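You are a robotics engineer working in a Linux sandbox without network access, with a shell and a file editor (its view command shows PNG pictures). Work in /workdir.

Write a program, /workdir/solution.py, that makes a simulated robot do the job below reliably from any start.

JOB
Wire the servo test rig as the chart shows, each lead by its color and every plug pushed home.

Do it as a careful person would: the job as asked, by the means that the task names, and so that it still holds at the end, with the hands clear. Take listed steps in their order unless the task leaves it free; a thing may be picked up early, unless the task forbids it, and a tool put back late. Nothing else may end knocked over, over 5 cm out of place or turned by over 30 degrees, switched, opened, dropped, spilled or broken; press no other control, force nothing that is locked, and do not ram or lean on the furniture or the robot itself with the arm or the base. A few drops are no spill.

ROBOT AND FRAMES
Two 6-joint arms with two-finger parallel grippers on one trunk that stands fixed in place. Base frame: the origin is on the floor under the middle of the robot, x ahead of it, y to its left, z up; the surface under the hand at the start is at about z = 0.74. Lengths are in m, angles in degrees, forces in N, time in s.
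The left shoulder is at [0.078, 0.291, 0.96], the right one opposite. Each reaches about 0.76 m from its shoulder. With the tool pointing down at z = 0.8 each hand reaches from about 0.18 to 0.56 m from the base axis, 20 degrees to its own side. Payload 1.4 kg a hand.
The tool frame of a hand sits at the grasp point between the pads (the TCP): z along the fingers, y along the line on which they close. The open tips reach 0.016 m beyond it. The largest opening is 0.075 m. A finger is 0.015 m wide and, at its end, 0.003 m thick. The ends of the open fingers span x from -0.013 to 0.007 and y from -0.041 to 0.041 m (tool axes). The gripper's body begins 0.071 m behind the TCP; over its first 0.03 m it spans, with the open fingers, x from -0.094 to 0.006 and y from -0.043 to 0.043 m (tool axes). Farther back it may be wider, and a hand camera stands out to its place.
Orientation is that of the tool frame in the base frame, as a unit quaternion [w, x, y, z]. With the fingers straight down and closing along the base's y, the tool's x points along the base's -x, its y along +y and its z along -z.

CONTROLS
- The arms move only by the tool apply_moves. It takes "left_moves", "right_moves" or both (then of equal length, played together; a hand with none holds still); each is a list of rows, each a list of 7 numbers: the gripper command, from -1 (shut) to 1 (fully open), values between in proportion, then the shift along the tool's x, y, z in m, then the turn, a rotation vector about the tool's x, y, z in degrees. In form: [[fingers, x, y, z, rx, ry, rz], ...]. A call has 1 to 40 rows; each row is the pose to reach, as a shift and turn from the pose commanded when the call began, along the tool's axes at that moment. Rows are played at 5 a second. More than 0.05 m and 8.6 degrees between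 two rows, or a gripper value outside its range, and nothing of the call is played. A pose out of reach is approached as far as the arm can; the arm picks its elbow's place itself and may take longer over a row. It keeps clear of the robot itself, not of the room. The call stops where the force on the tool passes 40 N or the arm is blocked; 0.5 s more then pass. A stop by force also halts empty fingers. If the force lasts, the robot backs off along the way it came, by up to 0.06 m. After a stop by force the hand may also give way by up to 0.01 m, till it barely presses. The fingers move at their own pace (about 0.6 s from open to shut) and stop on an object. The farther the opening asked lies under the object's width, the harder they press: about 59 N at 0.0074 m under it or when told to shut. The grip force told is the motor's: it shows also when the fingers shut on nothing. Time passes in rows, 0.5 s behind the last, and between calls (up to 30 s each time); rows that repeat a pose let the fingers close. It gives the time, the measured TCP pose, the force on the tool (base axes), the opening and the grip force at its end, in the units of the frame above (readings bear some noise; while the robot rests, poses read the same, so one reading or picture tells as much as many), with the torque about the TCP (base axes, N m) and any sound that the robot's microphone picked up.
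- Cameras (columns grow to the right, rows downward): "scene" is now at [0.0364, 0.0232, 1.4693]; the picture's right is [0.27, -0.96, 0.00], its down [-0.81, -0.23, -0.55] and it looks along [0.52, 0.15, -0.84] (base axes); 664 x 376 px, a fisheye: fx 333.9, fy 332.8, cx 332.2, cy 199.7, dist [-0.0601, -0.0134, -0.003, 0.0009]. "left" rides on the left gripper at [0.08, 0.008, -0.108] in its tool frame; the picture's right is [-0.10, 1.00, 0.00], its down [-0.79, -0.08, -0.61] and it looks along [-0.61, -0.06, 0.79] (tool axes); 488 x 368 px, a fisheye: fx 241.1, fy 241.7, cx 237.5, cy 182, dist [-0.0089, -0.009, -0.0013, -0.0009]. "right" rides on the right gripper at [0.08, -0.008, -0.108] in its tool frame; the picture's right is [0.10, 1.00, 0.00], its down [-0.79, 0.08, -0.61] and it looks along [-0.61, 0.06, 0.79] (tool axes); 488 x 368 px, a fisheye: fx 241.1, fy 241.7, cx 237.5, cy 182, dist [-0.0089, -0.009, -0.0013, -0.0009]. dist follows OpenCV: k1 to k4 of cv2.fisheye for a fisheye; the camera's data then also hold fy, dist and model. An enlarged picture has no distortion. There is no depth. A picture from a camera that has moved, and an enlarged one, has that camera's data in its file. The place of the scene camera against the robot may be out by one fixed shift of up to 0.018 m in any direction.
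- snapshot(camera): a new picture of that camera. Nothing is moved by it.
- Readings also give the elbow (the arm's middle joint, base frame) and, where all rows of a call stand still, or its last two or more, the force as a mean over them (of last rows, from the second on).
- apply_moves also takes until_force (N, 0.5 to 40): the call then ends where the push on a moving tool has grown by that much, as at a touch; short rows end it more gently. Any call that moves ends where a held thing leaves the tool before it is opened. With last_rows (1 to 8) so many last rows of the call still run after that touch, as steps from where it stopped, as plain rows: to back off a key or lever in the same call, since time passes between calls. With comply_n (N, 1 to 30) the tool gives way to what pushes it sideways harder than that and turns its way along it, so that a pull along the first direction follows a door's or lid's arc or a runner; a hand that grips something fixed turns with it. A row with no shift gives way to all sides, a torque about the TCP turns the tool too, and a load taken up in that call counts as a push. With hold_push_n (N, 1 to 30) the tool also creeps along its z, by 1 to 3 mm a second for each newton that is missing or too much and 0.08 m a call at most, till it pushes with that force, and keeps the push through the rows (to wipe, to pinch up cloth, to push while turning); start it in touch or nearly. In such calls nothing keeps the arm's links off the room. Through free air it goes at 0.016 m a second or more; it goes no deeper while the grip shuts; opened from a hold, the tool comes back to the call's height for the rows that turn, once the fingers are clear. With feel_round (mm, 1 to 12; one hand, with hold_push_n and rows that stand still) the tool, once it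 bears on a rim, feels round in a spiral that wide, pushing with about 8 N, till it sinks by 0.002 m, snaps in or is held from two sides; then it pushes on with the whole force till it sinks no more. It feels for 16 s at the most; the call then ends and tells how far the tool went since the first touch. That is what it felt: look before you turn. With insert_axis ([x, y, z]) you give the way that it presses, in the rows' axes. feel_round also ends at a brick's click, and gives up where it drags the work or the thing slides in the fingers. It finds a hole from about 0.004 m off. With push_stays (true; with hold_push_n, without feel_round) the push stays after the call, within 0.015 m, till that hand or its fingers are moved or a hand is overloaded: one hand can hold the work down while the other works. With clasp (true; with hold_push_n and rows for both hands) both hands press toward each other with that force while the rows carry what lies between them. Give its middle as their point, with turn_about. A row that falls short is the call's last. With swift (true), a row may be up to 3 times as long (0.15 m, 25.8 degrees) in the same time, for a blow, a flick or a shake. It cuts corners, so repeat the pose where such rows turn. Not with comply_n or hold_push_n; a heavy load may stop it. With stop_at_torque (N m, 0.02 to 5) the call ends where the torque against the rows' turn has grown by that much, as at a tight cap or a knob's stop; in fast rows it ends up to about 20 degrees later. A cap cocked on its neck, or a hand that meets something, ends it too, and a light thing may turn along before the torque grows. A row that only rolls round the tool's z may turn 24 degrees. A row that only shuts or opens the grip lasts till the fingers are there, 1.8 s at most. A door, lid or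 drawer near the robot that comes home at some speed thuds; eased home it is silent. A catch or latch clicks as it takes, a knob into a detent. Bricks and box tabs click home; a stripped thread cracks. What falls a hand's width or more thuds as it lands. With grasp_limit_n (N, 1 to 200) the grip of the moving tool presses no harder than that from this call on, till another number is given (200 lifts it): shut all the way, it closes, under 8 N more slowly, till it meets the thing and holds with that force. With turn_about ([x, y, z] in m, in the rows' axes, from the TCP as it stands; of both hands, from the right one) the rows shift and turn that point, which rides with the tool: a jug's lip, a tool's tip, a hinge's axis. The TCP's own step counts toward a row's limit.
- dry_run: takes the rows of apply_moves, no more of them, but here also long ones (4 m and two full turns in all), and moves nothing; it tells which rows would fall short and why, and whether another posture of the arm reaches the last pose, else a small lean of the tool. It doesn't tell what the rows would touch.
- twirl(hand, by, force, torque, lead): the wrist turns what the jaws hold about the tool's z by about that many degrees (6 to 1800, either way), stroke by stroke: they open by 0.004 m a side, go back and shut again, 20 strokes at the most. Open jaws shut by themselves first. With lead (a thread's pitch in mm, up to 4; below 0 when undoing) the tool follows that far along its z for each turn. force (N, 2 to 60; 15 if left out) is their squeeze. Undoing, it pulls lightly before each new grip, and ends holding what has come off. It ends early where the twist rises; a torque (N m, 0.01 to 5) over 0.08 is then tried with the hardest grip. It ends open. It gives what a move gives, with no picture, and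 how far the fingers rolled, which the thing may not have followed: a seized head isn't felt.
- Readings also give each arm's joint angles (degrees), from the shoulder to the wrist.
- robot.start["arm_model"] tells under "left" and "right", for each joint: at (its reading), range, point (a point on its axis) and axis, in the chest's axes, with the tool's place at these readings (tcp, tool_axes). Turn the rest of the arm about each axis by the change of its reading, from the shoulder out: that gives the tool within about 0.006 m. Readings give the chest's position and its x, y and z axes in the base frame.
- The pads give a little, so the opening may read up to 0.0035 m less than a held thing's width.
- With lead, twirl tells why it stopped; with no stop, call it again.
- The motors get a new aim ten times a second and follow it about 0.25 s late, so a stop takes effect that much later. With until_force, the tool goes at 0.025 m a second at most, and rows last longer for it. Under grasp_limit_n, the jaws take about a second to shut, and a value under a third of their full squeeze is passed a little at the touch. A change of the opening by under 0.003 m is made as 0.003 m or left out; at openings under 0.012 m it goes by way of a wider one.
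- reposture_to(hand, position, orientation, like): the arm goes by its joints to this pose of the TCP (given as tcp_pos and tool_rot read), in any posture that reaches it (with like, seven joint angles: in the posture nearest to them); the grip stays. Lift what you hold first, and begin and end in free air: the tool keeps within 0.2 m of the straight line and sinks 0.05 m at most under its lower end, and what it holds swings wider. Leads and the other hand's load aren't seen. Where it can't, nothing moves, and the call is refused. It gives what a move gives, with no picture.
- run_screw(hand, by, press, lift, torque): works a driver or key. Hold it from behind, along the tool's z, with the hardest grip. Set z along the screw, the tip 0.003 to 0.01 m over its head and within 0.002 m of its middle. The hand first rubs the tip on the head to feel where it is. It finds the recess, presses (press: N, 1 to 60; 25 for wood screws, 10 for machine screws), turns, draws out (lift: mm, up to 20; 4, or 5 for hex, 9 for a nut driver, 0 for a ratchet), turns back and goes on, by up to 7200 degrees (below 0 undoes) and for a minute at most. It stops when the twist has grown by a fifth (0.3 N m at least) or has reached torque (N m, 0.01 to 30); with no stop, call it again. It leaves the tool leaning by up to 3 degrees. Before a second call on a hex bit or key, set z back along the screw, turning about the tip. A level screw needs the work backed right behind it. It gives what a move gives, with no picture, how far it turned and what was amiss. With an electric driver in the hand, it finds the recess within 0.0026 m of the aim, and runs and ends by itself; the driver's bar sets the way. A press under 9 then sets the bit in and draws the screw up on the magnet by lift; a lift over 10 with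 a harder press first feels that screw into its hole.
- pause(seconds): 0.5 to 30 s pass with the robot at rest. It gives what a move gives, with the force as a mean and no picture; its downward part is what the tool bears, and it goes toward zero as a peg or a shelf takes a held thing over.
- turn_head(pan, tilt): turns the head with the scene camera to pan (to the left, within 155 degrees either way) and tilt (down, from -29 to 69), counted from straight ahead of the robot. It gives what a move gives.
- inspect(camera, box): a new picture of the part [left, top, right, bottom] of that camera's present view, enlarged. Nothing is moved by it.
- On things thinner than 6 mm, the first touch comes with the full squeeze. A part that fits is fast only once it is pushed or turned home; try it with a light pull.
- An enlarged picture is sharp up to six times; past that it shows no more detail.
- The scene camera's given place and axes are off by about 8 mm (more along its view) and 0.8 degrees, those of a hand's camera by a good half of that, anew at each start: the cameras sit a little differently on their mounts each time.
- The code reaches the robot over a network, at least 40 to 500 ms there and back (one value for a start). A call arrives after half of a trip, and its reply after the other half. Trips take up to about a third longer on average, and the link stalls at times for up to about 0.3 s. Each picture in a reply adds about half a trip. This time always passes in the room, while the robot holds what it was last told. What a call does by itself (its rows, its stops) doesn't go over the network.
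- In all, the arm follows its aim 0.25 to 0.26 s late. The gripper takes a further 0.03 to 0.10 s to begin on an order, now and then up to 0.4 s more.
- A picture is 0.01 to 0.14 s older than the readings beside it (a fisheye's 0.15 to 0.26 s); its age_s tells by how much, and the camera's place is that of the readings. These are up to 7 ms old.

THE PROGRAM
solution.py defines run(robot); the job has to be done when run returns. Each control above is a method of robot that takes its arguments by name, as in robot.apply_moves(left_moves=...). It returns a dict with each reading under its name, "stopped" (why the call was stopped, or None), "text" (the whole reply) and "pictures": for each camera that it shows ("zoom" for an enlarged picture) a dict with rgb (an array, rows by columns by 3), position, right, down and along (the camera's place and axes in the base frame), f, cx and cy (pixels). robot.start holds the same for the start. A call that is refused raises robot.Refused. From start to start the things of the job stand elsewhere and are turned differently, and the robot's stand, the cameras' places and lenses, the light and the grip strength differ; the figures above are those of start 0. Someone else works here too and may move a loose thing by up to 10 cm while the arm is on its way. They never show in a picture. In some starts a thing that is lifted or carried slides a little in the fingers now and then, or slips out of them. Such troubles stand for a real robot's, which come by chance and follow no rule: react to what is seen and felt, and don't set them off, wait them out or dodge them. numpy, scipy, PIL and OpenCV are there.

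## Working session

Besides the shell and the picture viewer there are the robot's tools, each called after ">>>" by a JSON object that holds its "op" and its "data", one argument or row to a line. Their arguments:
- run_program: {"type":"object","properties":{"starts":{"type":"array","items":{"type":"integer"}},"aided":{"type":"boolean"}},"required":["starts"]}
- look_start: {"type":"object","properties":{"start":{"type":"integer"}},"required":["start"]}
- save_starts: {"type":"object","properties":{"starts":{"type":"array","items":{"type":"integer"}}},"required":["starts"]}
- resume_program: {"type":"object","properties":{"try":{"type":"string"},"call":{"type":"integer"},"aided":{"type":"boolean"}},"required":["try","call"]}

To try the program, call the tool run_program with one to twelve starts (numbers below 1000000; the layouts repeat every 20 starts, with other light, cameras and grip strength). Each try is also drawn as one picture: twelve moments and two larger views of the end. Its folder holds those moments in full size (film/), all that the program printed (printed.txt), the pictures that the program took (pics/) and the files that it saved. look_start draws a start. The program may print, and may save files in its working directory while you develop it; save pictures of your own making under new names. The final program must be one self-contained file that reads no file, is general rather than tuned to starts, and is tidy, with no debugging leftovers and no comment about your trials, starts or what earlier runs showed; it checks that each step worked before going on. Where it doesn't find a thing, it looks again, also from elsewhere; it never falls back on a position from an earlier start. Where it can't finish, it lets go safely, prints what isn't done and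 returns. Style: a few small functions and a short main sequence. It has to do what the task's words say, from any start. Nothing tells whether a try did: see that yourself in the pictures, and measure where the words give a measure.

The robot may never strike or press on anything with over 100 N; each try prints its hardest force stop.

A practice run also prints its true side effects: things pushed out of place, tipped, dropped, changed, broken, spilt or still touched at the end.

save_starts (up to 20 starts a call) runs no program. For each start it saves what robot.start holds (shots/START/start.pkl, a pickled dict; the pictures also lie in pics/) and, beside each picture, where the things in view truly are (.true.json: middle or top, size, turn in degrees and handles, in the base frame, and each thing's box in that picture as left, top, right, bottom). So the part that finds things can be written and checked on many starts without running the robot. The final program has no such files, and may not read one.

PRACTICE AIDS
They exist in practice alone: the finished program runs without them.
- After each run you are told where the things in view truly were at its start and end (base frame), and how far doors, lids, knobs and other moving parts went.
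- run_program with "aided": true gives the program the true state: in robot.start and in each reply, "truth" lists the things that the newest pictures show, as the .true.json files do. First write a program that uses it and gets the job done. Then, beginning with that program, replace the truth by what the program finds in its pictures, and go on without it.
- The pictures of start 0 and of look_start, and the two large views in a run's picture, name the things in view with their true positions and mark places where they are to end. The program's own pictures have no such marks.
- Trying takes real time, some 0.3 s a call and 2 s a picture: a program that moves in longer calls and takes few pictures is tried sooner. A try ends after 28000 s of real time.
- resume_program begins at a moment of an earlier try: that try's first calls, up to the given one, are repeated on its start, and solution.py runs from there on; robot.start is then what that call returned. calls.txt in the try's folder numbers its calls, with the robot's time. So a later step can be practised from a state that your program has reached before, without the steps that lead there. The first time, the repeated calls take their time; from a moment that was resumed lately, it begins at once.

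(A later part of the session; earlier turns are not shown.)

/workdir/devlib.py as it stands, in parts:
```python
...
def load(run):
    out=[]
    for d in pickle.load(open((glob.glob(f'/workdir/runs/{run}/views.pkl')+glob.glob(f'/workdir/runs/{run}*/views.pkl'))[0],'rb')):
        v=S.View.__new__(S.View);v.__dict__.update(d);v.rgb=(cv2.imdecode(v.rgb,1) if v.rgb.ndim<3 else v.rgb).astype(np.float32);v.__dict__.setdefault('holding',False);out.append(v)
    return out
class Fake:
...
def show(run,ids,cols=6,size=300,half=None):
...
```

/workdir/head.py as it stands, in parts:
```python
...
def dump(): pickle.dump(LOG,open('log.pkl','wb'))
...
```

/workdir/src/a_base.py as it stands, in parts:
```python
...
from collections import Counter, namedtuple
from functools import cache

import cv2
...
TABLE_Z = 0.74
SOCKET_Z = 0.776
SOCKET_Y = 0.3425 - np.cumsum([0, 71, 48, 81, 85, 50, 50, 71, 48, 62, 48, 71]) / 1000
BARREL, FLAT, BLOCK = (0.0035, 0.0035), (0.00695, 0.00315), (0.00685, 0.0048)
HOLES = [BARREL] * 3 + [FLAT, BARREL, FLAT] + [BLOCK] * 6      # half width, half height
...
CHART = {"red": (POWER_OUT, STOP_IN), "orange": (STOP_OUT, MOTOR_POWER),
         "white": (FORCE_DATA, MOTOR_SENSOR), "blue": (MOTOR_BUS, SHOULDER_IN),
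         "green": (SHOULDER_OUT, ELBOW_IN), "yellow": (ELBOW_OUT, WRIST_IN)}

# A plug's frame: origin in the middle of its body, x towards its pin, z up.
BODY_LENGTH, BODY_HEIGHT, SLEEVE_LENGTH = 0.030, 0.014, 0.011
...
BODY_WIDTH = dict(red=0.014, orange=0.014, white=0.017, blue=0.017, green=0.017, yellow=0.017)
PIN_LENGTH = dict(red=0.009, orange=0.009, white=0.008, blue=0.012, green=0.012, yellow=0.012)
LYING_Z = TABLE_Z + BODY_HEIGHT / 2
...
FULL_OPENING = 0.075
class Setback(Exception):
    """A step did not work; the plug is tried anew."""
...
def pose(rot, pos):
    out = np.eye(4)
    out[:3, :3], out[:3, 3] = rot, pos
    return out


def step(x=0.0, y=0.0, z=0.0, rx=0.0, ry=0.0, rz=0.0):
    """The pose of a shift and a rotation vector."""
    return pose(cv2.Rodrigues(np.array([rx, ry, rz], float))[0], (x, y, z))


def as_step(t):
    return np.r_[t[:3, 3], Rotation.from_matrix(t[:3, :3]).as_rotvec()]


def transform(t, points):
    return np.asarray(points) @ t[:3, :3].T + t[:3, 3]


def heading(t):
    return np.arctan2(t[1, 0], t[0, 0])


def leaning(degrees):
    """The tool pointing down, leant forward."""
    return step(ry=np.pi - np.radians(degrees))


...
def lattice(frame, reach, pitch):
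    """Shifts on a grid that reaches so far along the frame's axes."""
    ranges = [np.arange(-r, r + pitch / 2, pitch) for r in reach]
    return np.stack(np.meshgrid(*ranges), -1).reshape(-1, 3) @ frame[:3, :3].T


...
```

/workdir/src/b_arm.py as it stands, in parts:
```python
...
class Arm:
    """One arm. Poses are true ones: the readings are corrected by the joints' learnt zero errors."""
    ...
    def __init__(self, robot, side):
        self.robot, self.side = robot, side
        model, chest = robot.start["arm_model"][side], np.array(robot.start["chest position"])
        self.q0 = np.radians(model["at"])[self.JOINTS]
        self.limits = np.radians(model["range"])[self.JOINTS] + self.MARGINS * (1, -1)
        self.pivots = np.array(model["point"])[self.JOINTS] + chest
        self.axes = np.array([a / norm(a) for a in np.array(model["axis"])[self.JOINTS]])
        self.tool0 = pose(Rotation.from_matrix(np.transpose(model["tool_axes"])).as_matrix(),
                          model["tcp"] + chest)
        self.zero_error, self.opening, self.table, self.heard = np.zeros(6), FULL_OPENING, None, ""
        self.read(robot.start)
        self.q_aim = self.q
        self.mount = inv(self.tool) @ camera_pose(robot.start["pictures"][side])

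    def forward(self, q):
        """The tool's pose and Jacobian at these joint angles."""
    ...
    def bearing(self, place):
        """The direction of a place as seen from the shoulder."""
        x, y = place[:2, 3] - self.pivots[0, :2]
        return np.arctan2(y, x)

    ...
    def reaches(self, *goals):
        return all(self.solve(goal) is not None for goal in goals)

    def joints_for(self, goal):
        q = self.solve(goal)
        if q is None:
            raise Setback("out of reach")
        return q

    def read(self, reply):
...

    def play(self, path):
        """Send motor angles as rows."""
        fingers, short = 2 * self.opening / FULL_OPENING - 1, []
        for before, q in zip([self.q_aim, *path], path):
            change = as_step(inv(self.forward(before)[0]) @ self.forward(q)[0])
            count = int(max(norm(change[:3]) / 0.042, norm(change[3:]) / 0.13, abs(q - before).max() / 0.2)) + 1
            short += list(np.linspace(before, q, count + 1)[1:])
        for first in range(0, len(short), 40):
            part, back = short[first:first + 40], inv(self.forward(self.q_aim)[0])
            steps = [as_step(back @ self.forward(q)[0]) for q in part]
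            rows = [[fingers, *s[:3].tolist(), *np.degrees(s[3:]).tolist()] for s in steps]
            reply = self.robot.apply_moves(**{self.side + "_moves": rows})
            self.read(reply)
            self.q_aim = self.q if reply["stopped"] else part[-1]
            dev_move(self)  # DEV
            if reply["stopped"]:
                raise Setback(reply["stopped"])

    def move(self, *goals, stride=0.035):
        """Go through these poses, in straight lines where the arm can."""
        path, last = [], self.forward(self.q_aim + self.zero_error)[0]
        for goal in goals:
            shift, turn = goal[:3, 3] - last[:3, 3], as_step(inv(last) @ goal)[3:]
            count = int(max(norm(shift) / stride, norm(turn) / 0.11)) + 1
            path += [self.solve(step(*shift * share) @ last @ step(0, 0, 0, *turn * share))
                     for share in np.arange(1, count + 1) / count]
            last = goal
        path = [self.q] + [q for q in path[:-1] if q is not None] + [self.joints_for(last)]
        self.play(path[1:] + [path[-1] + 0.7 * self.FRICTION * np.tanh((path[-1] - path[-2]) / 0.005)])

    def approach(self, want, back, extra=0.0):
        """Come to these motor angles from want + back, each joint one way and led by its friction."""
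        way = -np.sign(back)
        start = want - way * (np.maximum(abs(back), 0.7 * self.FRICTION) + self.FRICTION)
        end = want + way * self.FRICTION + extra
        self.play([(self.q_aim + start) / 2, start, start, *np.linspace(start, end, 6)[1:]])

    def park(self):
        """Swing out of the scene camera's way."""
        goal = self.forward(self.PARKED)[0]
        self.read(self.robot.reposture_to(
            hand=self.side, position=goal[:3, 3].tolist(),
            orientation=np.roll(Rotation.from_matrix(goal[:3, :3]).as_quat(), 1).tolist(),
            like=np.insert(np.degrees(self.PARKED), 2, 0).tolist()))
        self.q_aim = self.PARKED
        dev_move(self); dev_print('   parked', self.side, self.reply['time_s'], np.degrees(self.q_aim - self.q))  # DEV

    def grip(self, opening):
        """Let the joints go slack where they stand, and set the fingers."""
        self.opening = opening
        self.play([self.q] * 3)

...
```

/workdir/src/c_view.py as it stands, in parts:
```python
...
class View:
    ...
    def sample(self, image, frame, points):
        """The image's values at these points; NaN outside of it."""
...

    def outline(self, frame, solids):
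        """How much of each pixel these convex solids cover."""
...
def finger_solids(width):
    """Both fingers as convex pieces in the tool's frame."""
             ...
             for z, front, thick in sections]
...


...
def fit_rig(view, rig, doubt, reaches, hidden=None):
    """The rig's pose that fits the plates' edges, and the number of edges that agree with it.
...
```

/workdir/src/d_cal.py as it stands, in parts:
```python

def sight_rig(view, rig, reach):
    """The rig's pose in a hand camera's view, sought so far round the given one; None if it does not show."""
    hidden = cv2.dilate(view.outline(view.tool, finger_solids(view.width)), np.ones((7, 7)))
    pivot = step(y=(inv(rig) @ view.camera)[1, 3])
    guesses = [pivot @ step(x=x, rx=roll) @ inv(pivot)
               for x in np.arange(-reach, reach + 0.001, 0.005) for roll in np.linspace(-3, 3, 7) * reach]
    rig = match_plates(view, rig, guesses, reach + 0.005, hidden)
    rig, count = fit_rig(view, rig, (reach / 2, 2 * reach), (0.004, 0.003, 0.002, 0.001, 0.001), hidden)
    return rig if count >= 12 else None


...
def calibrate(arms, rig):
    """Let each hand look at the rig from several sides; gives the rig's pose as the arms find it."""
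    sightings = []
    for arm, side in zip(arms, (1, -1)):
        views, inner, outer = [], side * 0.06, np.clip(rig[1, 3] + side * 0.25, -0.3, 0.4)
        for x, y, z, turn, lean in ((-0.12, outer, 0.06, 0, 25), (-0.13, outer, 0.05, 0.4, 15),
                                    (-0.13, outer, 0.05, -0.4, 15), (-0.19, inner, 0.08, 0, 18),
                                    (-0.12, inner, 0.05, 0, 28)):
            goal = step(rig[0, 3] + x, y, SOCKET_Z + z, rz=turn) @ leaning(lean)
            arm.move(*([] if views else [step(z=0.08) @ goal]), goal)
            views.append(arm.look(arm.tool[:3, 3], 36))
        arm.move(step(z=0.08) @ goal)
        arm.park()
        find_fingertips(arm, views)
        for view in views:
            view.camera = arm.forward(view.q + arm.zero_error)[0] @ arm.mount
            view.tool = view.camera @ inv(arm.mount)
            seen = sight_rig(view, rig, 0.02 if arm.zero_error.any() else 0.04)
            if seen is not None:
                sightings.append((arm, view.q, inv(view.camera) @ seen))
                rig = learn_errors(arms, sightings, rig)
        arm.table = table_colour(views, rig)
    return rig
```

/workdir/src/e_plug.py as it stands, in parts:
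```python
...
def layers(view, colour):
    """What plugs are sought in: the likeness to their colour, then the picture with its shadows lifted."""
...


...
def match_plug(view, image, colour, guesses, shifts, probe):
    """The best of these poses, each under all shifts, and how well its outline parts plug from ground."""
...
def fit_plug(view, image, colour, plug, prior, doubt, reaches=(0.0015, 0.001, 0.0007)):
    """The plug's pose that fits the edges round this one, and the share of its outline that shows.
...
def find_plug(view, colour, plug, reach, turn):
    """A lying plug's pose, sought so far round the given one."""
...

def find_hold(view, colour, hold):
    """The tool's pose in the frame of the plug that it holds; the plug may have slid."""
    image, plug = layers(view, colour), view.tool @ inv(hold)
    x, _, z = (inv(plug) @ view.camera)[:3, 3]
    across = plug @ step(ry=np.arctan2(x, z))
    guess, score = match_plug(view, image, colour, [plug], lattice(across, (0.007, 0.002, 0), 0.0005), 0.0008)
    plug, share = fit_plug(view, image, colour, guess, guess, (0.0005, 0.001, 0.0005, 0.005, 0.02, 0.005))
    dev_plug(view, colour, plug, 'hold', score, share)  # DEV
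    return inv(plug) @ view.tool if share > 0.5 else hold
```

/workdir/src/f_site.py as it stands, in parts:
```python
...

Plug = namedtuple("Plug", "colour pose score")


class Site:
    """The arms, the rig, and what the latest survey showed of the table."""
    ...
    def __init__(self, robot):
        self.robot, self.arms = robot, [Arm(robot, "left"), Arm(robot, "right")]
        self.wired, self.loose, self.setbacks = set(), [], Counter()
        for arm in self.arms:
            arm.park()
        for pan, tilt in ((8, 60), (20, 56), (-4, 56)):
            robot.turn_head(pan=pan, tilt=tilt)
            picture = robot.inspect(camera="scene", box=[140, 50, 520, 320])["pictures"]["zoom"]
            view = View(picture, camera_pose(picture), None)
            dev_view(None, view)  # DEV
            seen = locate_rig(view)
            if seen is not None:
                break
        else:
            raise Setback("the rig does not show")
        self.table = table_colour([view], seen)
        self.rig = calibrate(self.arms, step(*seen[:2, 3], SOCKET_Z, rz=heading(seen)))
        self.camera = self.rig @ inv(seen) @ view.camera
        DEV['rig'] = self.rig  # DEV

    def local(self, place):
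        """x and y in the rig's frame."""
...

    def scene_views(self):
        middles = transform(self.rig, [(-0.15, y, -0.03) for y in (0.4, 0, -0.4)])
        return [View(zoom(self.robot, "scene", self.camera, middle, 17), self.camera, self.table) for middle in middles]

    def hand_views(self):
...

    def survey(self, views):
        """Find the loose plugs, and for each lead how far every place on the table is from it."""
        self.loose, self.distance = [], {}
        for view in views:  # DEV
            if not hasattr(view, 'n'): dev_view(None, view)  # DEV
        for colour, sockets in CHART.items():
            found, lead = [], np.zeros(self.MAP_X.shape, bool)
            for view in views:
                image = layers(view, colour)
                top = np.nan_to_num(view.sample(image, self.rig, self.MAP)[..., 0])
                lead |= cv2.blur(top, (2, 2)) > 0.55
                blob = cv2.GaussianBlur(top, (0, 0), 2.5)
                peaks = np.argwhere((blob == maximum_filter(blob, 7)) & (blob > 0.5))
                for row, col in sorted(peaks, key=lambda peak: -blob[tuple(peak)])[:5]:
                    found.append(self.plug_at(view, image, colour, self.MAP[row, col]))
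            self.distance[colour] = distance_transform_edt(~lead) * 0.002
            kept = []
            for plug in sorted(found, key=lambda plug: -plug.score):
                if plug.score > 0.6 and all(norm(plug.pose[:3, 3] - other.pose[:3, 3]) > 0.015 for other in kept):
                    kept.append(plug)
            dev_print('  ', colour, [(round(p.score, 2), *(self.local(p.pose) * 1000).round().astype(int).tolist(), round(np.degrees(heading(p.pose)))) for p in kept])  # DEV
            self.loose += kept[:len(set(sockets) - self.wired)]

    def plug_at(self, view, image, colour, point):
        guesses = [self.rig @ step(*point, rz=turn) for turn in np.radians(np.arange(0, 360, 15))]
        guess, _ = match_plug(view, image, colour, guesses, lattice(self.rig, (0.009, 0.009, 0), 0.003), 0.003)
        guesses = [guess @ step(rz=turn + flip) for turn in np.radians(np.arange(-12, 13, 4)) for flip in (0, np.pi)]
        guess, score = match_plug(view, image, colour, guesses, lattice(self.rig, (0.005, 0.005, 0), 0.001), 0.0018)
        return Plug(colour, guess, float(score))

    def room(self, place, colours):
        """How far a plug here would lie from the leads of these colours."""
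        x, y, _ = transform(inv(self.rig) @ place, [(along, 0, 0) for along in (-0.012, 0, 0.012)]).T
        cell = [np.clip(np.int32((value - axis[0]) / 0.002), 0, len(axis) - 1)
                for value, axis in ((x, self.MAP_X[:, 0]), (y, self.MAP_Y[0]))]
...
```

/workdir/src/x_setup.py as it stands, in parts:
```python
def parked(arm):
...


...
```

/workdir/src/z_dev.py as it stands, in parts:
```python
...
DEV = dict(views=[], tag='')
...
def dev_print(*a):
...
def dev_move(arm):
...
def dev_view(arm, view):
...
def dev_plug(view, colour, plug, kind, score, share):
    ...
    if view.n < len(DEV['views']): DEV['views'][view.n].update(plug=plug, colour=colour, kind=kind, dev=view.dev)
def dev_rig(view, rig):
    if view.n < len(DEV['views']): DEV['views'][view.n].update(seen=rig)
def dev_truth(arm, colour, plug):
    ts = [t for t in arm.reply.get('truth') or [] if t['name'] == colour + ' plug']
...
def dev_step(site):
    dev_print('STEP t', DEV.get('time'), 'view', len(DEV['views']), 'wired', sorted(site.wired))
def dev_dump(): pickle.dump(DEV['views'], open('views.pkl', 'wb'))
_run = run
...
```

View /workdir/tmp/a.png

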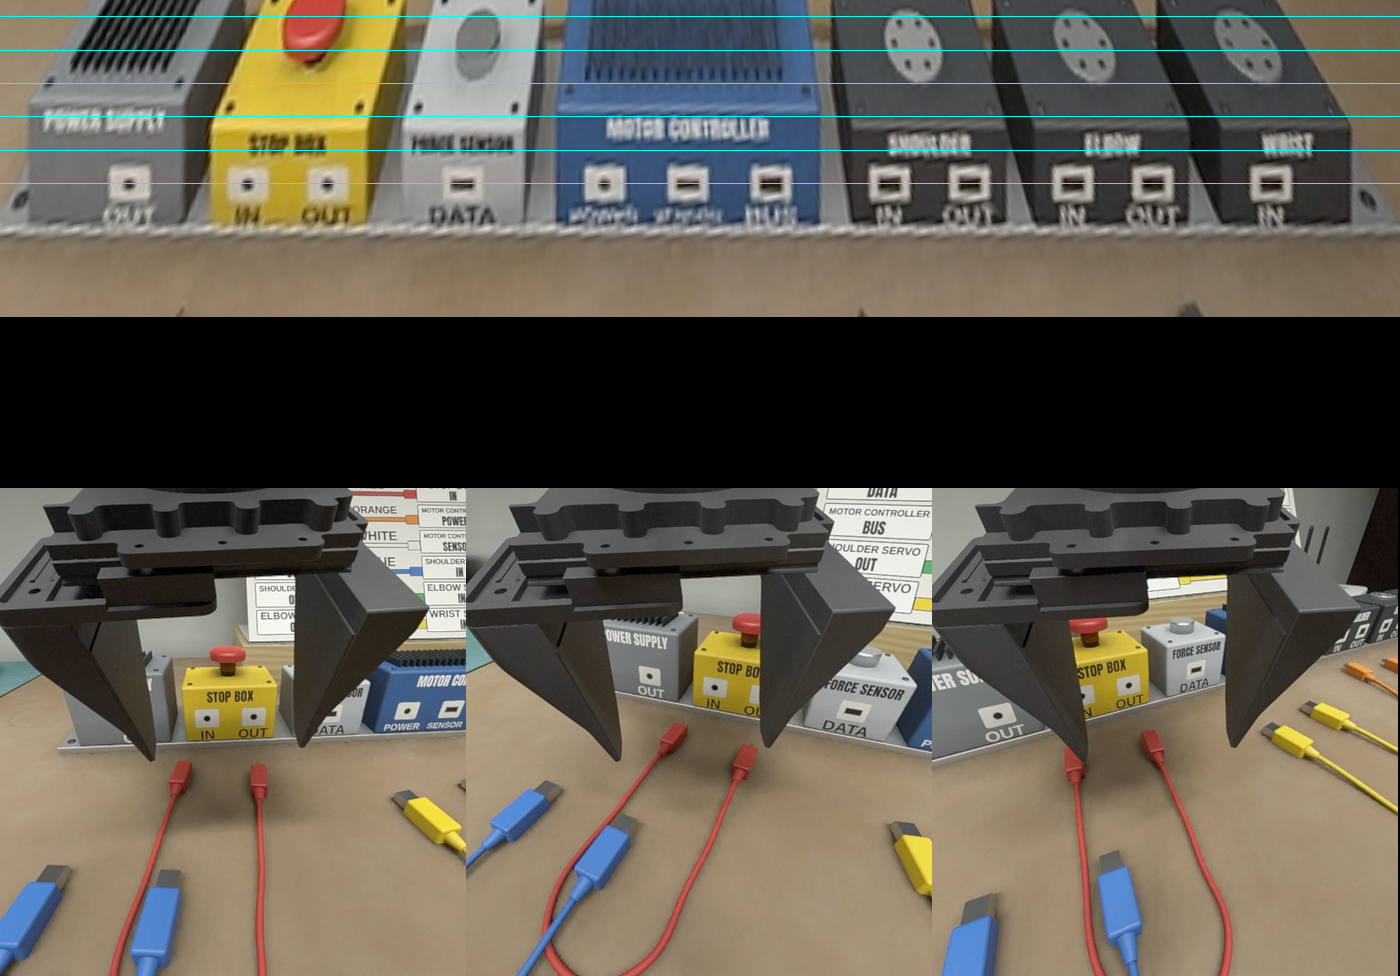

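```bash
cd /workdir && mkdir -p old/src2 && cp src/*.py old/src2/ && python3 - <<'EOF'
import re
def sub(path, old, new):
    s=open(path).read(); assert s.count(old)==1,(path,old[:50],s.count(old)); open(path,'w').write(s.replace(old,new))
def between(path, start, end, new):
    s=open(path).read(); i=s.index(start); j=s.index(end,i) if end else len(s); open(path,'w').write(s[:i]+new+s[j:])

sub('src/a_base.py','from functools import cache\n','from contextlib import suppress\nfrom functools import cache\nfrom itertools import takewhile\n')
sub('src/a_base.py','SOCKET_Z = 0.776\n','SOCKET_Z = 0.776\nDEVICE_TOP = 0.07\n')
sub('src/a_base.py','''"yellow": (ELBOW_OUT, WRIST_IN)}\n''','''"yellow": (ELBOW_OUT, WRIST_IN)}\nCOLOUR_OF = {socket: colour for colour, sockets in CHART.items() for socket in sockets}\n''')

sub('src/b_arm.py','''        self.zero_error, self.opening, self.table, self.heard = np.zeros(6), FULL_OPENING, None, ""
''','''        self.zero_error, self.extra_lead, self.depth_error = np.zeros(6), np.zeros((2, 6)), 0.0
        self.opening, self.hold, self.table, self.heard = FULL_OPENING, None, None, ""
''')
between('src/b_arm.py','    def play(self, path):','    def move(self','''    def between(self, a, b):
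        """Motor angles from a on to b, no farther apart than two rows may be."""
        change = as_step(inv(self.forward(a)[0]) @ self.forward(b)[0])
        if norm(change[:3]) < 0.045 and norm(change[3:]) < 0.125 and abs(b - a).max() < 0.2:
            return [b]
        return self.between(a, (a + b) / 2) + self.between((a + b) / 2, b)

    def play(self, path):
        """Send motor angles as rows."""
        fingers = 2 * self.opening / FULL_OPENING - 1
        path = [q for a, b in zip([self.q_aim, *path], path) for q in self.between(a, b)]
        while path:
            back = inv(self.forward(self.q_aim)[0])
            steps = takewhile(lambda s: norm(s[3:]) < 1.8, (as_step(back @ self.forward(q)[0]) for q in path[:40]))
            rows = [[fingers, *s[:3].tolist(), *np.degrees(s[3:]).tolist()] for s in steps]
            reply = self.robot.apply_moves(**{self.side + "_moves": rows})
            self.read(reply)
            self.q_aim, path = self.q if reply["stopped"] else path[len(rows) - 1], path[len(rows):]
            dev_move(self)  # DEV
            if reply["stopped"]:
                raise Setback(reply["stopped"])

''')
between('src/b_arm.py','    def approach(self','    def park(self','''    def approach(self, want, back):
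        """Come to these motor angles from want + back, each joint one way and led by its friction."""
        way, leads = np.where(back > 0, -1, 1), (np.int32(back > 0), np.arange(6))
        start = want - way * (np.maximum(abs(back), 0.7 * self.FRICTION) + self.FRICTION)
        end = want + way * self.FRICTION + self.extra_lead[leads]
        self.play([(self.q_aim + start) / 2, start, start, *np.linspace(start, end, 6)[1:]])
        dev_approach(self, want, way, back)  # DEV
        self.extra_lead[leads] += 0.4 * np.clip(want - self.q, -0.015, 0.015)
        self.extra_lead = np.clip(self.extra_lead, -self.FRICTION, self.FRICTION)

''')
sub('src/b_arm.py','''        self.q_aim = self.PARKED
        dev_move(self); dev_print('   parked', self.side, self.reply['time_s'], np.degrees(self.q_aim - self.q))  # DEV
''','''        self.q_aim = self.PARKED
        dev_move(self)  # DEV
''')

between('src/e_plug.py','def find_hold(view',None,'''def find_hold(view, colour, hold):
    """The tool's pose in the frame of the plug that it holds; the plug may have slid."""
    image, plug = layers(view, colour), view.tool @ inv(hold)
    x, _, z = (inv(plug) @ view.camera)[:3, 3]
    sight = plug @ step(ry=np.arctan2(x, z))
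    stayed, score = match_plug(view, image, colour, [plug], lattice(sight, (0.001, 0.0015, 0), 0.0005), 0.0008)
    guesses = [step(*sight[:3, 2] * depth) @ stayed @ step(ry=pitch)
               for pitch in np.radians(np.arange(-18, 19, 2)) for depth in (-0.006, 0, 0.006)]
    slid, slid_score = match_plug(view, image, colour, guesses, lattice(sight, (0.008, 0, 0), 0.0005), 0.0008)
    guess, doubt = (slid, 0.003) if slid_score > score + 0.06 else (stayed, 0.0005)
    plug, share = fit_plug(view, image, colour, guess, guess, (doubt, 0.001, doubt, 0.005, 0.02, 0.005))
    dev_plug(view, colour, plug, 'hold %.2f' % slid_score, score, share)  # DEV
    if share < 0.4:
        raise Setback(f"the {colour} plug does not show in the fingers")
    return inv(plug) @ view.tool
''')

sub('src/f_site.py','''        self.wired, self.loose, self.setbacks = set(), [], Counter()
''','''        self.seated, self.wired, self.loose, self.setbacks = set(), set(), [], Counter()
''')
between('src/f_site.py','    def scene_views(self):','    def scene_views(self):','''    def home(self, socket):
        """The pose of a plug that is home in this socket."""
        return self.rig @ step(-BODY_LENGTH / 2, SOCKET_Y[socket])

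    def clears(self, tool):
        """Whether the hand keeps off the devices at this pose."""
        x, _, z = transform(inv(self.rig) @ tool, HAND_POINTS).T
        return np.all((x < -0.004) | (z > DEVICE_TOP))

''')
sub('src/f_site.py','''Plug = namedtuple("Plug", "colour pose score")
''','''Plug = namedtuple("Plug", "colour pose score")
HAND_POINTS = [(x, y * side, z) for side in (1, -1) for x, y, z in (
    (-0.004, 0.02, 0.016), (-0.04, 0.03, -0.025), (-0.094, 0.043, -0.071), (0.006, 0.06, -0.071), (0.1, 0.03, -0.1))]
''')
between('src/f_site.py','    def survey(self, views):','    def plug_at(','''    def survey(self, views):
        """Find the plugs that sit in their sockets and the loose ones."""
        self.seated, self.loose, self.distance = set(), [], {}
        for view in views:  # DEV
            if not hasattr(view, 'n'): dev_view(None, view)  # DEV
        for colour, sockets in CHART.items():
            images = [(view, layers(view, colour)) for view in views]
            loose, shifts = self.find_lead(images, colour), lattice(self.rig, (0.006, 0.004, 0), 0.001)
            seats = {socket: max(match_plug(view, image, colour, [self.home(socket)], shifts, 0.0018)[1]
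                                 for view, image in images) for socket in sockets}
            dev_print('  ', colour, 'seats', np.array(list(seats.values())), [(round(p.score, 2), *(self.local(p.pose) * 1000).round().astype(int).tolist(), round(np.degrees(heading(p.pose)))) for p in loose])  # DEV
            for socket in sorted(sockets, key=seats.get):
                if seats[socket] < 0.5 and len(loose) > len(set(sockets) - self.wired):
                    self.wired.discard(socket)
            self.seated |= {socket for socket in sockets if seats[socket] > 0.5 or socket in self.wired}
            self.loose += loose[:len(set(sockets) - self.seated)]

    def find_lead(self, images, colour):
        """Note how far every place on the table is from this lead; gives its plugs there, the clearest first."""
        found, plugs, lead = [], [], np.zeros(self.MAP_X.shape, bool)
        for view, image in images:
            top = np.nan_to_num(view.sample(image, self.rig, self.MAP)[..., 0])
            lead |= cv2.blur(top, (2, 2)) > 0.55
            blob = cv2.GaussianBlur(top, (0, 0), 2.5)
            peaks = np.argwhere((blob == maximum_filter(blob, 7)) & (blob > 0.5))
            for row, col in sorted(peaks, key=lambda peak: -blob[tuple(peak)])[:5]:
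                found.append(self.plug_at(view, image, colour, self.MAP[row, col]))
        self.distance[colour] = distance_transform_edt(~lead) * 0.002
        for plug in sorted(found, key=lambda plug: -plug.score):
            if plug.score > 0.6 and all(norm(plug.pose[:3, 3] - other.pose[:3, 3]) > 0.015 for other in plugs):
                plugs.append(plug)
        return plugs

''')
EOF
cat > src/g_hand.py <<'EOF'


# ---------------------------------------------------------------- handling plugs

# The tool in a plug's frame. To plug it in, the tool leans so that the slanting fingers clear the devices.
HOLD = step(-0.014, 0, 0.014) @ leaning(32)
UPRIGHT_HOLD = step(-0.003, 0, 0.0135) @ leaning(8)
HOLDS = [HOLD, UPRIGHT_HOLD, step(rz=np.pi, x=-0.006) @ HOLD, step(rz=np.pi) @ UPRIGHT_HOLD]
PAD_GIVE = 0.001


def unrolled(plug):
    return step(*plug[:3, 3], rz=heading(plug)) @ step(ry=-np.arcsin(plug[2, 0]))


def get_round(arm, plug, hold):
    """Bring the open fingers round a plug; gives the tool's pose in its frame."""
    def miss():
        return as_step(inv(unrolled(place)) @ arm.tool @ inv(hold))

    colour, place = plug.colour, plug.pose
    arm.opening = BODY_WIDTH[colour] + 0.018
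    hovers = [step(z=0.05) @ place @ hold @ step(ry=lean) for lean in (0.35, 0.17, 0)]
    hover = next(pose for pose in hovers[2 * (hold[2, 2] < -0.95):] if arm.reaches(pose))
    arm.move(step(z=0.1) @ hover, hover)
    place = find_plug(arm.look(place[:3, 3], 24), colour, place, 0.03, 24)
    arm.move(step(z=0.03) @ unrolled(place) @ hold)
    for count in range(12):
        goal = step(z=0 if count else 0.007) @ unrolled(place) @ hold
        want = arm.joints_for(goal)
        arm.approach(want, arm.joints_for(step(z=0.025) @ goal) - want)
        room = np.array([0.002, 0.003, 0.0016, 0.1, 0.1, 0.1]) * (1 + count / 15)
        if count == 0 or np.all(abs(miss()) < room):
            place = find_plug(arm.look(place[:3, 3], 16), colour, place, 0.008, 6)
            dev_print('   pick miss', count, miss() * U)  # DEV
            if np.all(abs(miss()) < room):
                return step(*miss() * (1, 0, 1, 0, 1, 0)) @ hold
    raise Setback(f"the fingers do not get round the {colour} plug")


def pick(site, arm, plug, hold):
    """Take hold of a loose plug."""
    hold = get_round(arm, plug, hold)
    arm.grip(0)
    dev_print('   width', arm.width); dev_truth(arm, plug.colour, arm.tool @ inv(hold))  # DEV
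    if abs(arm.width + PAD_GIVE - BODY_WIDTH[plug.colour]) < 0.0012:
        arm.hold = hold
        return
    if abs(arm.width + PAD_GIVE - BODY_HEIGHT) < 0.0008:
        roll_over(site, arm, hold)
    raise Setback(f"the {plug.colour} plug does not sit right in the fingers")


def roll_over(site, arm, hold):
    """Tip a plug that lay on its side, so that it falls onto a broad face when it is let go."""
    for roll in (0.95, -0.95):
        goal = step(z=0.015) @ arm.tool @ inv(hold) @ step(rx=roll) @ hold
        if arm.reaches(goal, step(z=0.04) @ goal) and site.clears(goal):
            arm.move(step(z=0.04) @ arm.tool, step(z=0.04) @ goal, goal)
            return


def carry(site, arm, goal, height):
    """Take the tool to a pose along the row of devices, so high that its plug's cable clears the others."""
    def aloft(x, y):
        place = site.rig @ step(np.clip(x, -0.16, -0.11), y)
        return step(*place[:2, 3], TABLE_Z + height, rz=arm.bearing(place)) @ leaning(20 + 120 * height)

    here, there = site.local(arm.tool), site.local(goal)
    arm.move(step(z=0.03) @ arm.tool, aloft(*0.8 * here + 0.2 * there), aloft(*there), step(z=0.03) @ goal, goal,
             stride=0.025)


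def lay_down(site, arm):
    """Lower the held plug onto the table, clear of the devices."""
    plug = unrolled(arm.tool @ inv(arm.hold))
    plug = step(*self_distance(site, plug)) @ step(*plug[:3, 3], rz=heading(plug))
    arm.move(plug @ arm.hold, step(z=LYING_Z + 0.008 - plug[2, 3]) @ plug @ arm.hold, stride=0.02)
    arm.move(step(z=LYING_Z - 0.002 - plug[2, 3]) @ plug @ arm.hold, stride=0.004)


def self_distance(site, plug):
    return site.rig[:3, 0] * min(-0.06 - site.local(plug)[0], 0)


def let_go(site, arm):
    """Lay down what the hand holds, and park the arm."""
    if arm.hold is not None and arm.width > 0.005:
        with suppress(Setback):
            lay_down(site, arm)
        dev_print('   laid', (arm.tool @ inv(arm.hold))[:3, 3] * 1000)  # DEV
    arm.hold = None
    with suppress(Setback):
        arm.grip(min(arm.width + 0.012, FULL_OPENING))
        arm.move(step(z=0.04) @ arm.tool @ step(z=-0.01), stride=0.015)
    with suppress(Setback):
        arm.move(step(z=0.1) @ arm.tool @ step(ry=-0.2))
    arm.park()


class Insertion:
    """A held plug on its way into a socket."""
    SWING = np.radians(1.5)          # the last millimetres are a swing of the wrist alone

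    def __init__(self, site, arm, socket):
        self.site, self.arm, self.socket, self.rig = site, arm, socket, site.rig
        self.colour = COLOUR_OF[socket]
        self.pin = PIN_LENGTH[self.colour]

    @property
    def mouth(self):
        return self.rig @ step(y=SOCKET_Y[self.socket])

    @property
    def tip(self):
        """The pin's tip in the tool's frame; the camera's learnt error in distance is taken out."""
        tip = inv(self.arm.hold) @ step(x=BODY_LENGTH / 2 + self.pin)
        ray = tip[:3, 3] - self.arm.mount[:3, 3]
        return step(*ray / norm(ray) * -self.arm.depth_error) @ tip

    def tool_at(self, offset):
        """The tool's pose that puts the pin's tip at this offset from the socket's mouth."""
        return self.mouth @ step(*offset) @ inv(self.tip)

    def offset(self, q):
        """The pin's tip from the socket's mouth at these motor angles."""
        return (inv(self.mouth) @ self.arm.forward(q + self.arm.zero_error)[0] @ self.tip)[:3, 3]

    def over_table(self):
        """A pose in front of the socket where the camera sees the plug against the table."""
        place = self.site.home(self.socket) @ step(-0.11, 0, 0.04)
        return step(*place[:3, 3], rz=self.arm.bearing(place) / 2) @ leaning(14)

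    def check_hold(self):
        arm = self.arm
        arm.hold = find_hold(arm.look(transform(arm.tool @ inv(arm.hold), (0, 0, 0)), 15), self.colour, arm.hold)
        dev_print('   hold', as_step(arm.hold @ inv(HOLD)) * U, arm.width); dev_truth(arm, self.colour, arm.tool @ inv(arm.hold))  # DEV
        if np.any(abs(as_step(arm.hold @ inv(HOLD))) > (0.006, 0.003, 0.005, 0.1, 0.17, 0.1)):
            raise Setback(f"the {self.colour} plug has slid in the fingers")

    def hidden(self, view):
        """The part of the picture that fingers and plugs cover."""
        box = lattice(np.eye(4), (1, 1, 1), 2)
        body, pin = box * (0.017, 0.01, 0.008), box * (0.001, 0.007, 0.0045)
        held = np.r_[transform(inv(self.arm.hold), body), transform(self.tip, pin)]
        seated = [transform(inv(view.tool) @ self.rig @ step(-0.02, SOCKET_Y[socket]), body * (1.2, 1, 1))
                  for socket in self.site.seated]
        return cv2.dilate(view.outline(view.tool, finger_solids(view.width) + [held] + seated), np.ones((9, 9)))

    def look(self):
        """Find the socket anew."""
        view = self.arm.look(transform(self.arm.tool @ self.tip, (-0.01, 0, 0)), 23)
        rig, count = fit_rig(view, self.rig, (0.002, 0.004), (0.003, 0.002, 0.001, 0.001), self.hidden(view))
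        self.rig = rig if count >= 5 else self.rig
        dev_print('   tip', self.offset(self.arm.q) * 1000); dev_rig(view, self.rig, self.colour, self.arm.tool @ inv(self.arm.hold), self.socket)  # DEV

    def face(self):
        """Go in front of the socket and find the rig from there."""
        self.arm.move(self.tool_at((-0.05, 0, 0.015)), self.tool_at((-0.03, 0, 0.005)))
        view = self.arm.look(self.arm.tool[:3, 3], 36)
        seen = sight_rig(view, self.rig, 0.01, self.hidden(view))
        if seen is None:
            raise Setback("the sockets do not show")
        self.rig = seen

    def touch(self):
        """The motor angles at which the wrist's swing brings the pin to the plate."""
        swing = self.SWING * np.eye(6)[Arm.WRIST]
        near, far = self.offset(self.arm.q - swing)[0], self.offset(self.arm.q)[0]
        return self.arm.q + swing * far / (near - far)

    def line_up(self, aim):
        """Stand so that the swing will meet this point of the plate."""
        def good():
            return np.all(abs(self.offset(self.touch())[1:] - aim) < np.array([0.0006, 0.0009]) * (1 + count / 10))

        arm = self.arm
        for count in range(15):
            want = arm.joints_for(self.tool_at((0 if count else -0.005, *aim)))
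            back = arm.joints_for(self.tool_at((-0.02, *aim))) - want
            want[Arm.WRIST] += self.SWING
            back[Arm.WRIST] = self.SWING
            arm.approach(want, back)
            dev_print('   line', np.degrees(want - arm.q), 'hit', self.offset(self.touch())[1:] * 1000)  # DEV
            if count == 0 or good():
                self.look()
                if count and good():
                    return
        raise Setback(f"the {self.colour} plug does not line up")

    def pressing(self, offset, force):
        """Motor aims with which the soft joints press the pin straight in."""
        q = self.arm.joints_for(self.tool_at(offset))
        tool, jac = self.arm.forward(q + self.arm.zero_error)
        push, lever = force * self.rig[:3, 0], transform(self.mouth, offset) - tool[:3, 3]
        way = np.sign(self.arm.joints_for(self.tool_at(np.add(offset, (0.002, 0, 0)))) - q)
        return q + jac.T @ np.r_[push, np.cross(lever, push)] / Arm.STIFFNESS + 0.7 * way * Arm.FRICTION

    def learn_depth(self, depth):
        """The pin is known to be so deep in: correct the camera's sense of distance."""
        error = self.offset(self.arm.q)[0] - depth
        dev_print('   LEARN', self.arm.side, self.colour, self.socket, 'depth', depth, (self.offset(self.arm.q) - (depth, 0, 0)) * 1000, 'had %.1f' % (self.arm.depth_error * 1000))  # DEV
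        self.arm.depth_error += 0.6 * np.clip(error, -0.003, 0.003)

    def start(self):
        """Swing the pin into the mouth and press lightly; tells whether it slid in."""
        arm, touch = self.arm, self.touch()
        _, y, z = self.offset(touch)
        swing = arm.q_aim + (touch - arm.q) * 1.3
        ramp = [(force / 2000, force) for force in (2, 4, 6, 8, 10, 12, 12, 12, 6, 1)]
        with suppress(Setback):
            arm.play([(arm.q_aim + swing) / 2, swing, swing] + [self.pressing((x, y, z), force) for x, force in ramp])
        dev_print('   started, by readings', self.offset(arm.q) * 1000, arm.heard); dev_truth(arm, self.colour, arm.tool @ inv(arm.hold))  # DEV
        self.look()
        if self.offset(arm.q)[0] > 0.003:
            return True
        self.learn_depth(0)
        return False

    def press_home(self):
        """Press till the plug snaps in; tells whether it did."""
        arm = self.arm
        for most in (26, 32):
            if "snap" not in arm.heard:
                x, y, z = np.minimum(self.offset(arm.q), self.pin)
                ramp = [(np.interp(force, (4, most), (x, self.pin + 0.002)), force) for force in np.linspace(4, most, 7)]
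                ramp += [ramp[-1], (self.pin, 0.6 * most), (self.pin, 0.3 * most), (self.pin, 2)]
                with suppress(Setback):
                    arm.play([self.pressing((x, y, z), force) for x, force in ramp])
                dev_print('   pressed', most, self.offset(arm.q) * 1000, arm.heard); dev_truth(arm, self.colour, arm.tool @ inv(arm.hold))  # DEV
        self.look()
        return "snap" in arm.heard

    def draw_back(self):
        """Pull the pin straight off the plate, or out of the mouth."""
        x, y, z = self.offset(self.arm.q)
        self.arm.play([self.pressing((x - back, y, z), -force) for back, force in ((0.004, 4), (0.01, 8), (0.02, 8))])
        self.arm.move(self.tool_at((-0.05, y, z + 0.01)), self.over_table())


def plug_in(site, arm, socket, height):
    """Put the held plug into a socket. Where it sticks short of home it is left for a new grip."""
    job = Insertion(site, arm, socket)
    carry(site, arm, job.over_table(), height)
    for aim in ((0, 0), (0, 0), (0, -0.002), (0, 0.002), (0, 0)):
        job.check_hold()
        job.face()
        job.line_up(aim)
        arm.heard = ""
        if job.start():
            if job.press_home():
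                job.learn_depth(job.pin)
                site.wired.add(socket)
            if socket in site.wired or job.offset(arm.q)[0] > job.pin - 0.0035:
                arm.hold = None
                return
        job.draw_back()
    raise Setback(f"the {job.colour} plug does not go in")


def press_in(site, arm, socket):
    """Grip a plug that sits in its socket, and press it home."""
    job = Insertion(site, arm, socket)
    hold = get_round(arm, Plug(job.colour, site.home(socket) @ step(x=-0.002), 1), step(x=-0.001) @ HOLD)
    arm.grip(0)
    arm.hold, arm.heard = hold, ""
    try:
        job.look()
        if job.press_home() or job.offset(arm.q)[0] > job.pin - 0.0012:
            site.wired.add(socket)
    finally:
        arm.hold = None
EOF
cat > src/h_plan.py <<'EOF'


# ---------------------------------------------------------------- what to do next

def in_front(site, place, colour, margin=0.035):
    """Whether a plug here would end up under this lead once it is wired."""
    (x, y), ends = site.local(place), SOCKET_Y[list(CHART[colour])]
    return x > -0.23 and ends.min() - margin < y < ends.max() + margin


def in_the_way(site, colour):
    return [plug for plug in site.loose if plug.colour != colour and in_front(site, plug.pose, colour)]


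def can_hold(site, arm, place, hold):
    return site.clears(place @ hold) and arm.reaches(place @ hold, step(z=0.055) @ place @ hold)


def grips(site, place):
    """The arms and holds that can take a plug here, the best first."""
    arms = sorted(site.arms, key=lambda arm: abs(arm.bearing(place)))
    return [(arm, hold) for hold in HOLDS for arm in arms if can_hold(site, arm, place, hold)]


def takers(site, socket):
    """The arms that can press a plug into this socket, the best first."""
    home = site.home(socket)
    arms = [arm for arm in site.arms if arm.reaches(step(x=0.012) @ home @ HOLD, step(z=0.055) @ home @ HOLD)]
    return sorted(arms, key=lambda arm: abs(arm.bearing(home)))


def trouble(site, plug):
    """A cost for a plug that is crowded, hard to make out, or has failed before."""
    room = site.room(plug.pose, set(CHART) - {plug.colour})
    return 80 * max(0.018 - room, 0) + 2 * (1 - plug.score) + 0.5 * site.setbacks[plug.colour]


def free_spots(site, plug, cost_of):
    """Poses to lay this plug at, the best first: on bare table, in no lead's way, within its cable's reach."""
    waiting = [colour for colour in CHART if colour != plug.colour and not site.seated >= set(CHART[colour])]
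    others = [other.pose for other in site.loose if other is not plug]
    ends = [site.home(socket) for socket in site.seated & set(CHART[plug.colour])]
    spots = []
    for x, y in lattice(np.eye(4), (0.06, 0.54, 0), 0.02)[:, :2]:
        spot = site.rig @ step(x - 0.125, y, LYING_Z - SOCKET_Z)
        if all(apart(spot, other) > 0.05 for other in others) and all(apart(spot, end) < 0.3 for end in ends):
            cost = cost_of(spot) + 0.2 * any(in_front(site, spot, colour) for colour in waiting)
            cost += 10 * max(0.03 - site.room(spot, set(CHART) - {plug.colour}), 0)
            cost += 3 * max(0.02 - site.room(spot, [plug.colour]), 0)
            spots += [(cost + 0.05 * abs(turn), spot @ step(rz=turn)) for turn in (0, 0.5, -0.5, 1, -1, 1.5, -1.5)]
    return [spot for _, spot in sorted(spots, key=lambda entry: entry[0])[:500]]


def lift_for(site, plug, goal):
    """How high to carry a plug: high if its partner has to trail behind, else only clear of the cables."""
    if site.seated & set(CHART[plug.colour]):
        return 0.1
    partners = [other for other in site.loose if other is not plug and other.colour == plug.colour]
    return 0.12 if any(apart(other.pose, goal) < 0.25 for other in partners) else 0.25


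def transfer(site, plug, cost_of, arms):
    """Lay a plug elsewhere, so that one of these arms can then pick it up for plugging in."""
    ways = grips(site, plug.pose)
    for spot in free_spots(site, plug, cost_of):
        if any(can_hold(site, arm, spot, HOLD) for arm in arms):
            for arm, hold in ways:
                if can_hold(site, arm, spot, hold):
                    dev_print('TRANSFER', plug.colour, site.local(plug.pose) * 1000, '->', site.local(spot) * 1000, round(np.degrees(heading(spot))), arm.side, [h is hold for h in HOLDS].index(True))  # DEV
                    with site.using(arm):
                        pick(site, arm, plug, hold)
                        carry(site, arm, step(z=0.012) @ spot @ arm.hold, lift_for(site, plug, spot))
                    return
    raise Setback(f"no hand can move the {plug.colour} plug")


def put_aside(site, plug, colour):
    """Move a plug out of a lead's way, leaving room for its partner if that has to go too."""
    margin = 0.055 * sum(other.colour == plug.colour for other in in_the_way(site, colour))
    start = site.rig @ step(-0.11, site.local(plug.pose)[1], LYING_Z - SOCKET_Z)
    transfer(site, plug, lambda spot: apart(spot, start) + 2 * in_front(site, spot, colour, margin), site.arms)


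def wire(site, colour):
    """Bring one plug of this lead into its socket, or to where the socket's arm can take it."""
    sockets = [socket for socket in CHART[colour] if socket not in site.seated]
    plugs = sorted((plug for plug in site.loose if plug.colour == colour), key=lambda plug: -site.local(plug.pose)[1])
    way = np.sign(SOCKET_Y[sockets].mean() - np.mean([site.local(plug.pose)[1] for plug in plugs]))
    plug, socket = min(zip(plugs, sockets), key=lambda pair: trouble(site, pair[0]) - 0.2 * way * np.sign(
        SOCKET_Y[pair[1]] - SOCKET_Y[sockets].mean()))
    for arm in takers(site, socket):
        if can_hold(site, arm, plug.pose, HOLD):
            dev_print('WIRE', colour, site.local(plug.pose) * 1000, '->', socket, arm.side, 'bearing', round(np.degrees(arm.bearing(site.home(socket)))))  # DEV
            with site.using(arm):
                pick(site, arm, plug, HOLD)
                plug_in(site, arm, socket, lift_for(site, plug, site.home(socket)))
            return
    transfer(site, plug, lambda spot: apart(spot, site.home(socket) @ step(x=-0.1)), takers(site, socket))


def effort(site, colour):
    """A cost for going on with this lead."""
    cost = min(trouble(site, plug) for plug in site.loose if plug.colour == colour)
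    cost += sum(1 + 3 * max(0.44 - abs(site.local(plug.pose)[1]), 0) + trouble(site, plug)
                for plug in in_the_way(site, colour))
    return cost - 3 * len(site.seated & set(CHART[colour]))


def take_a_step(site):
    """Press a plug home, or wire the lead that is least in need of clearing, or clear a plug out of its way."""
    try:
        for socket in site.seated - site.wired:
            colour, arm = COLOUR_OF[socket], takers(site, socket)[0]
            dev_print('PRESS', colour, socket, arm.side)  # DEV
            with site.using(arm):
                return press_in(site, arm, socket)
        lead = colour = min({plug.colour for plug in site.loose}, key=lambda colour: effort(site, colour))
        blocking = max(in_the_way(site, lead), key=lambda plug: abs(site.local(plug.pose)[1]), default=None)
        if blocking is not None and site.setbacks[blocking.colour] < 3:
            colour = blocking.colour
            return put_aside(site, blocking, lead)
        wire(site, lead)
    except Setback as setback:
        print(f"{colour}: {setback}")
        dev_print('SETBACK', colour, setback)  # DEV
        site.setbacks[colour] += 1


def run(robot):
    site = Site(robot)
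    for _ in range(60):
        dev_step(site)  # DEV
        site.survey(site.scene_views())
        if len(site.wired) == len(SOCKET_Y):
            break
        if not site.loose and site.seated == site.wired:
            site.survey(site.hand_views())
        if not site.loose and site.seated == site.wired:
            break
        take_a_step(site)
        if sum(site.setbacks.values()) > 8: break  # DEV
    print("wired:", sorted(site.wired))
EOF
python3 - <<'EOF'
def sub(path, old, new):
    s=open(path).read(); assert s.count(old)==1,(path,old[:50],s.count(old)); open(path,'w').write(s.replace(old,new))
import os; os.chdir('/workdir')
sub('src/a_base.py','from contextlib import suppress','from contextlib import contextmanager, suppress')
sub('src/a_base.py','def heading(t):','def apart(a, b):\n    return norm(a[:3, 3] - b[:3, 3])\n\n\ndef heading(t):')
sub('src/f_site.py','norm(plug.pose[:3, 3] - other.pose[:3, 3]) > 0.015','apart(plug.pose, other.pose) > 0.015')
sub('src/f_site.py','    def scene_views(self):','''    @contextmanager
    def using(self, arm):
        """Whatever comes of the work, the arm ends empty and parked."""
        try:
            yield
        finally:
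            let_go(self, arm)

    def scene_views(self):''')
sub('src/g_hand.py','''    plug = unrolled(arm.tool @ inv(arm.hold))
    plug = step(*self_distance(site, plug)) @ step(*plug[:3, 3], rz=heading(plug))
    arm.move(plug @ arm.hold, step(z=LYING_Z + 0.008 - plug[2, 3]) @ plug @ arm.hold, stride=0.02)
    arm.move(step(z=LYING_Z - 0.002 - plug[2, 3]) @ plug @ arm.hold, stride=0.004)


def self_distance(site, plug):
    return site.rig[:3, 0] * min(-0.06 - site.local(plug)[0], 0)
''','''    plug = arm.tool @ inv(arm.hold)
    x, y, z = plug[:3, 3] + site.rig[:3, 0] * min(-0.06 - site.local(plug)[0], 0)
    above, near, down = (step(x, y, height, rz=heading(plug)) @ arm.hold for height in (z, LYING_Z + 0.008, LYING_Z - 0.002))
    arm.move(above, near, stride=0.02)
    arm.move(down, stride=0.004)
''')
sub('src/d_cal.py','''def sight_rig(view, rig, reach):
    """The rig's pose in a hand camera's view, sought so far round the given one; None if it does not show."""
    hidden = cv2.dilate(view.outline(view.tool, finger_solids(view.width)), np.ones((7, 7)))
''','''def sight_rig(view, rig, reach, hidden):
    """The rig's pose in a hand camera's view, sought so far round the given one; None if it does not show."""
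''')
sub('src/d_cal.py','''            seen = sight_rig(view, rig, 0.02 if arm.zero_error.any() else 0.04)
''','''            hidden = cv2.dilate(view.outline(view.tool, finger_solids(view.width)), np.ones((7, 7)))
            seen = sight_rig(view, rig, 0.02 if arm.zero_error.any() else 0.04, hidden)
''')
sub('src/z_dev.py','''def dev_rig(view, rig):
    if view.n < len(DEV['views']): DEV['views'][view.n].update(seen=rig)
''','''def dev_rig(view, rig, colour, plug, socket):
    if view.n < len(DEV['views']): DEV['views'][view.n].update(seen=rig, plug=plug, colour=colour, kind='rig', socket=socket)
def dev_approach(arm, want, way, back):
    DEV.setdefault('appr', []).append((arm.side, DEV.get('time'), want, way, back, arm.q_aim, arm.q, arm.opening))
''')
sub('src/z_dev.py',"def dev_dump(): pickle.dump(DEV['views'], open('views.pkl', 'wb'))","def dev_dump(): pickle.dump(DEV['views'], open('views.pkl', 'wb')); pickle.dump(DEV.get('appr'), open('appr.pkl', 'wb'))")
EOF
cd /workdir && ./build.sh && python3 - <<'EOF'
from devlib import *
import time
V=load('014_start1')
site=Site.__new__(Site); site.arms=[Arm(Fake(1),s) for s in('left','right')]; site.rig=V[20].rig
site.seated,site.wired,site.loose,site.setbacks=set(),set(),[],Counter()
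S.dev_print=print
t=time.time(); site.survey(V[11:14]); print(time.time()-t)
for s in range(12): print(s,[(a.side,round(np.degrees(a.bearing(site.home(s)))),a.reaches(Insertion(site,a,s).over_table())) for a in takers(site,s)])
class Stop(Exception): pass
def nopick(*a): raise Stop()
S.pick=nopick; S.let_go=lambda *a:None
for c in CHART: print(c, effort(site,c), [p.colour for p in in_the_way(site,c)])
for c in CHART:
    for f in (lambda:wire(site,c), lambda:put_aside(site,in_the_way(site,c)[0],c)):
        t=time.time()
        try: f()
        except Stop: pass
        except Setback as e: print(e)
        print('     %.1f s'%(time.time()-t))
EOF
```

```text
   red seats [0.2 0.2] [(0.98, -65, 227, -10), (0.96, -55, 295, -10)]
   orange seats [0.19 0.19] [(0.98, -70, -152, -13), (0.98, -55, -85, -13)]
   white seats [0.23 0.33] [(0.98, -136, -377, 6), (0.97, -146, -310, 5)]
   blue seats [0.17 0.19] [(0.99, -162, 364, -6), (0.98, -170, 297, -6)]
   green seats [0.23 0.21] [(0.97, -75, -215, 13), (0.92, -55, -281, 13)]
   yellow seats [0.21 0.2 ] [(0.93, -107, 45, 9), (0.92, -118, 112, 9)]
9.408132553100586
0 [('left', 4, True)]
1 [('left', -5, True)]
2 [('left', -11, True)]
3 [('left', -21, True)]
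4 [('left', -29, True), ('right', 37, True)]
5 [('right', 33, True), ('left', -34, True)]
6 [('right', 29, True), ('left', -38, True)]
7 [('right', 21, True)]
8 [('right', 16, True)]
9 [('right', 8, True)]
10 [('right', 2, True)]
11 [('right', -7, True)]
red 4.349125525175605 ['blue', 'blue']
orange 7.165873271196245 ['red', 'yellow', 'yellow']
white 5.492903641195081 ['yellow', 'yellow']
blue 3.3129414817394727 ['orange']
green 1.9549276092594332 ['orange']
yellow 5.310887076546012 ['white', 'white', 'green']
WIRE red [-55. 295.] -> 0 left bearing 4
     0.0 s
TRANSFER blue [-162.  364.] -> [-105.  460.] -2 left 0
     0.4 s
WIRE orange [ -70. -152.] -> 4 left bearing -29
     0.0 s
TRANSFER red [-65. 227.] -> [-105.  280.] -2 left 0
     0.3 s
TRANSFER white [-146. -310.] -> [-145.    0.] -2 right 0
     0.4 s
TRANSFER yellow [-107.   45.] -> [-125. -260.] -2 right 0
     0.3 s
TRANSFER blue [-170.  297.] -> [-145. -100.] -2 left 0
     0.5 s
TRANSFER orange [-55. -85.] -> [-105.  180.] -2 left 0
     0.3 s
WIRE green [ -75. -215.] -> 8 right bearing 16
     0.0 s
TRANSFER orange [ -70. -152.] -> [ -65. -380.] -2 right 0
     0.4 s
WIRE yellow [-107.   45.] -> 11 right bearing -7
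     0.0 s
TRANSFER white [-136. -377.] -> [-105. -460.] -2 right 0
     0.5 s
```

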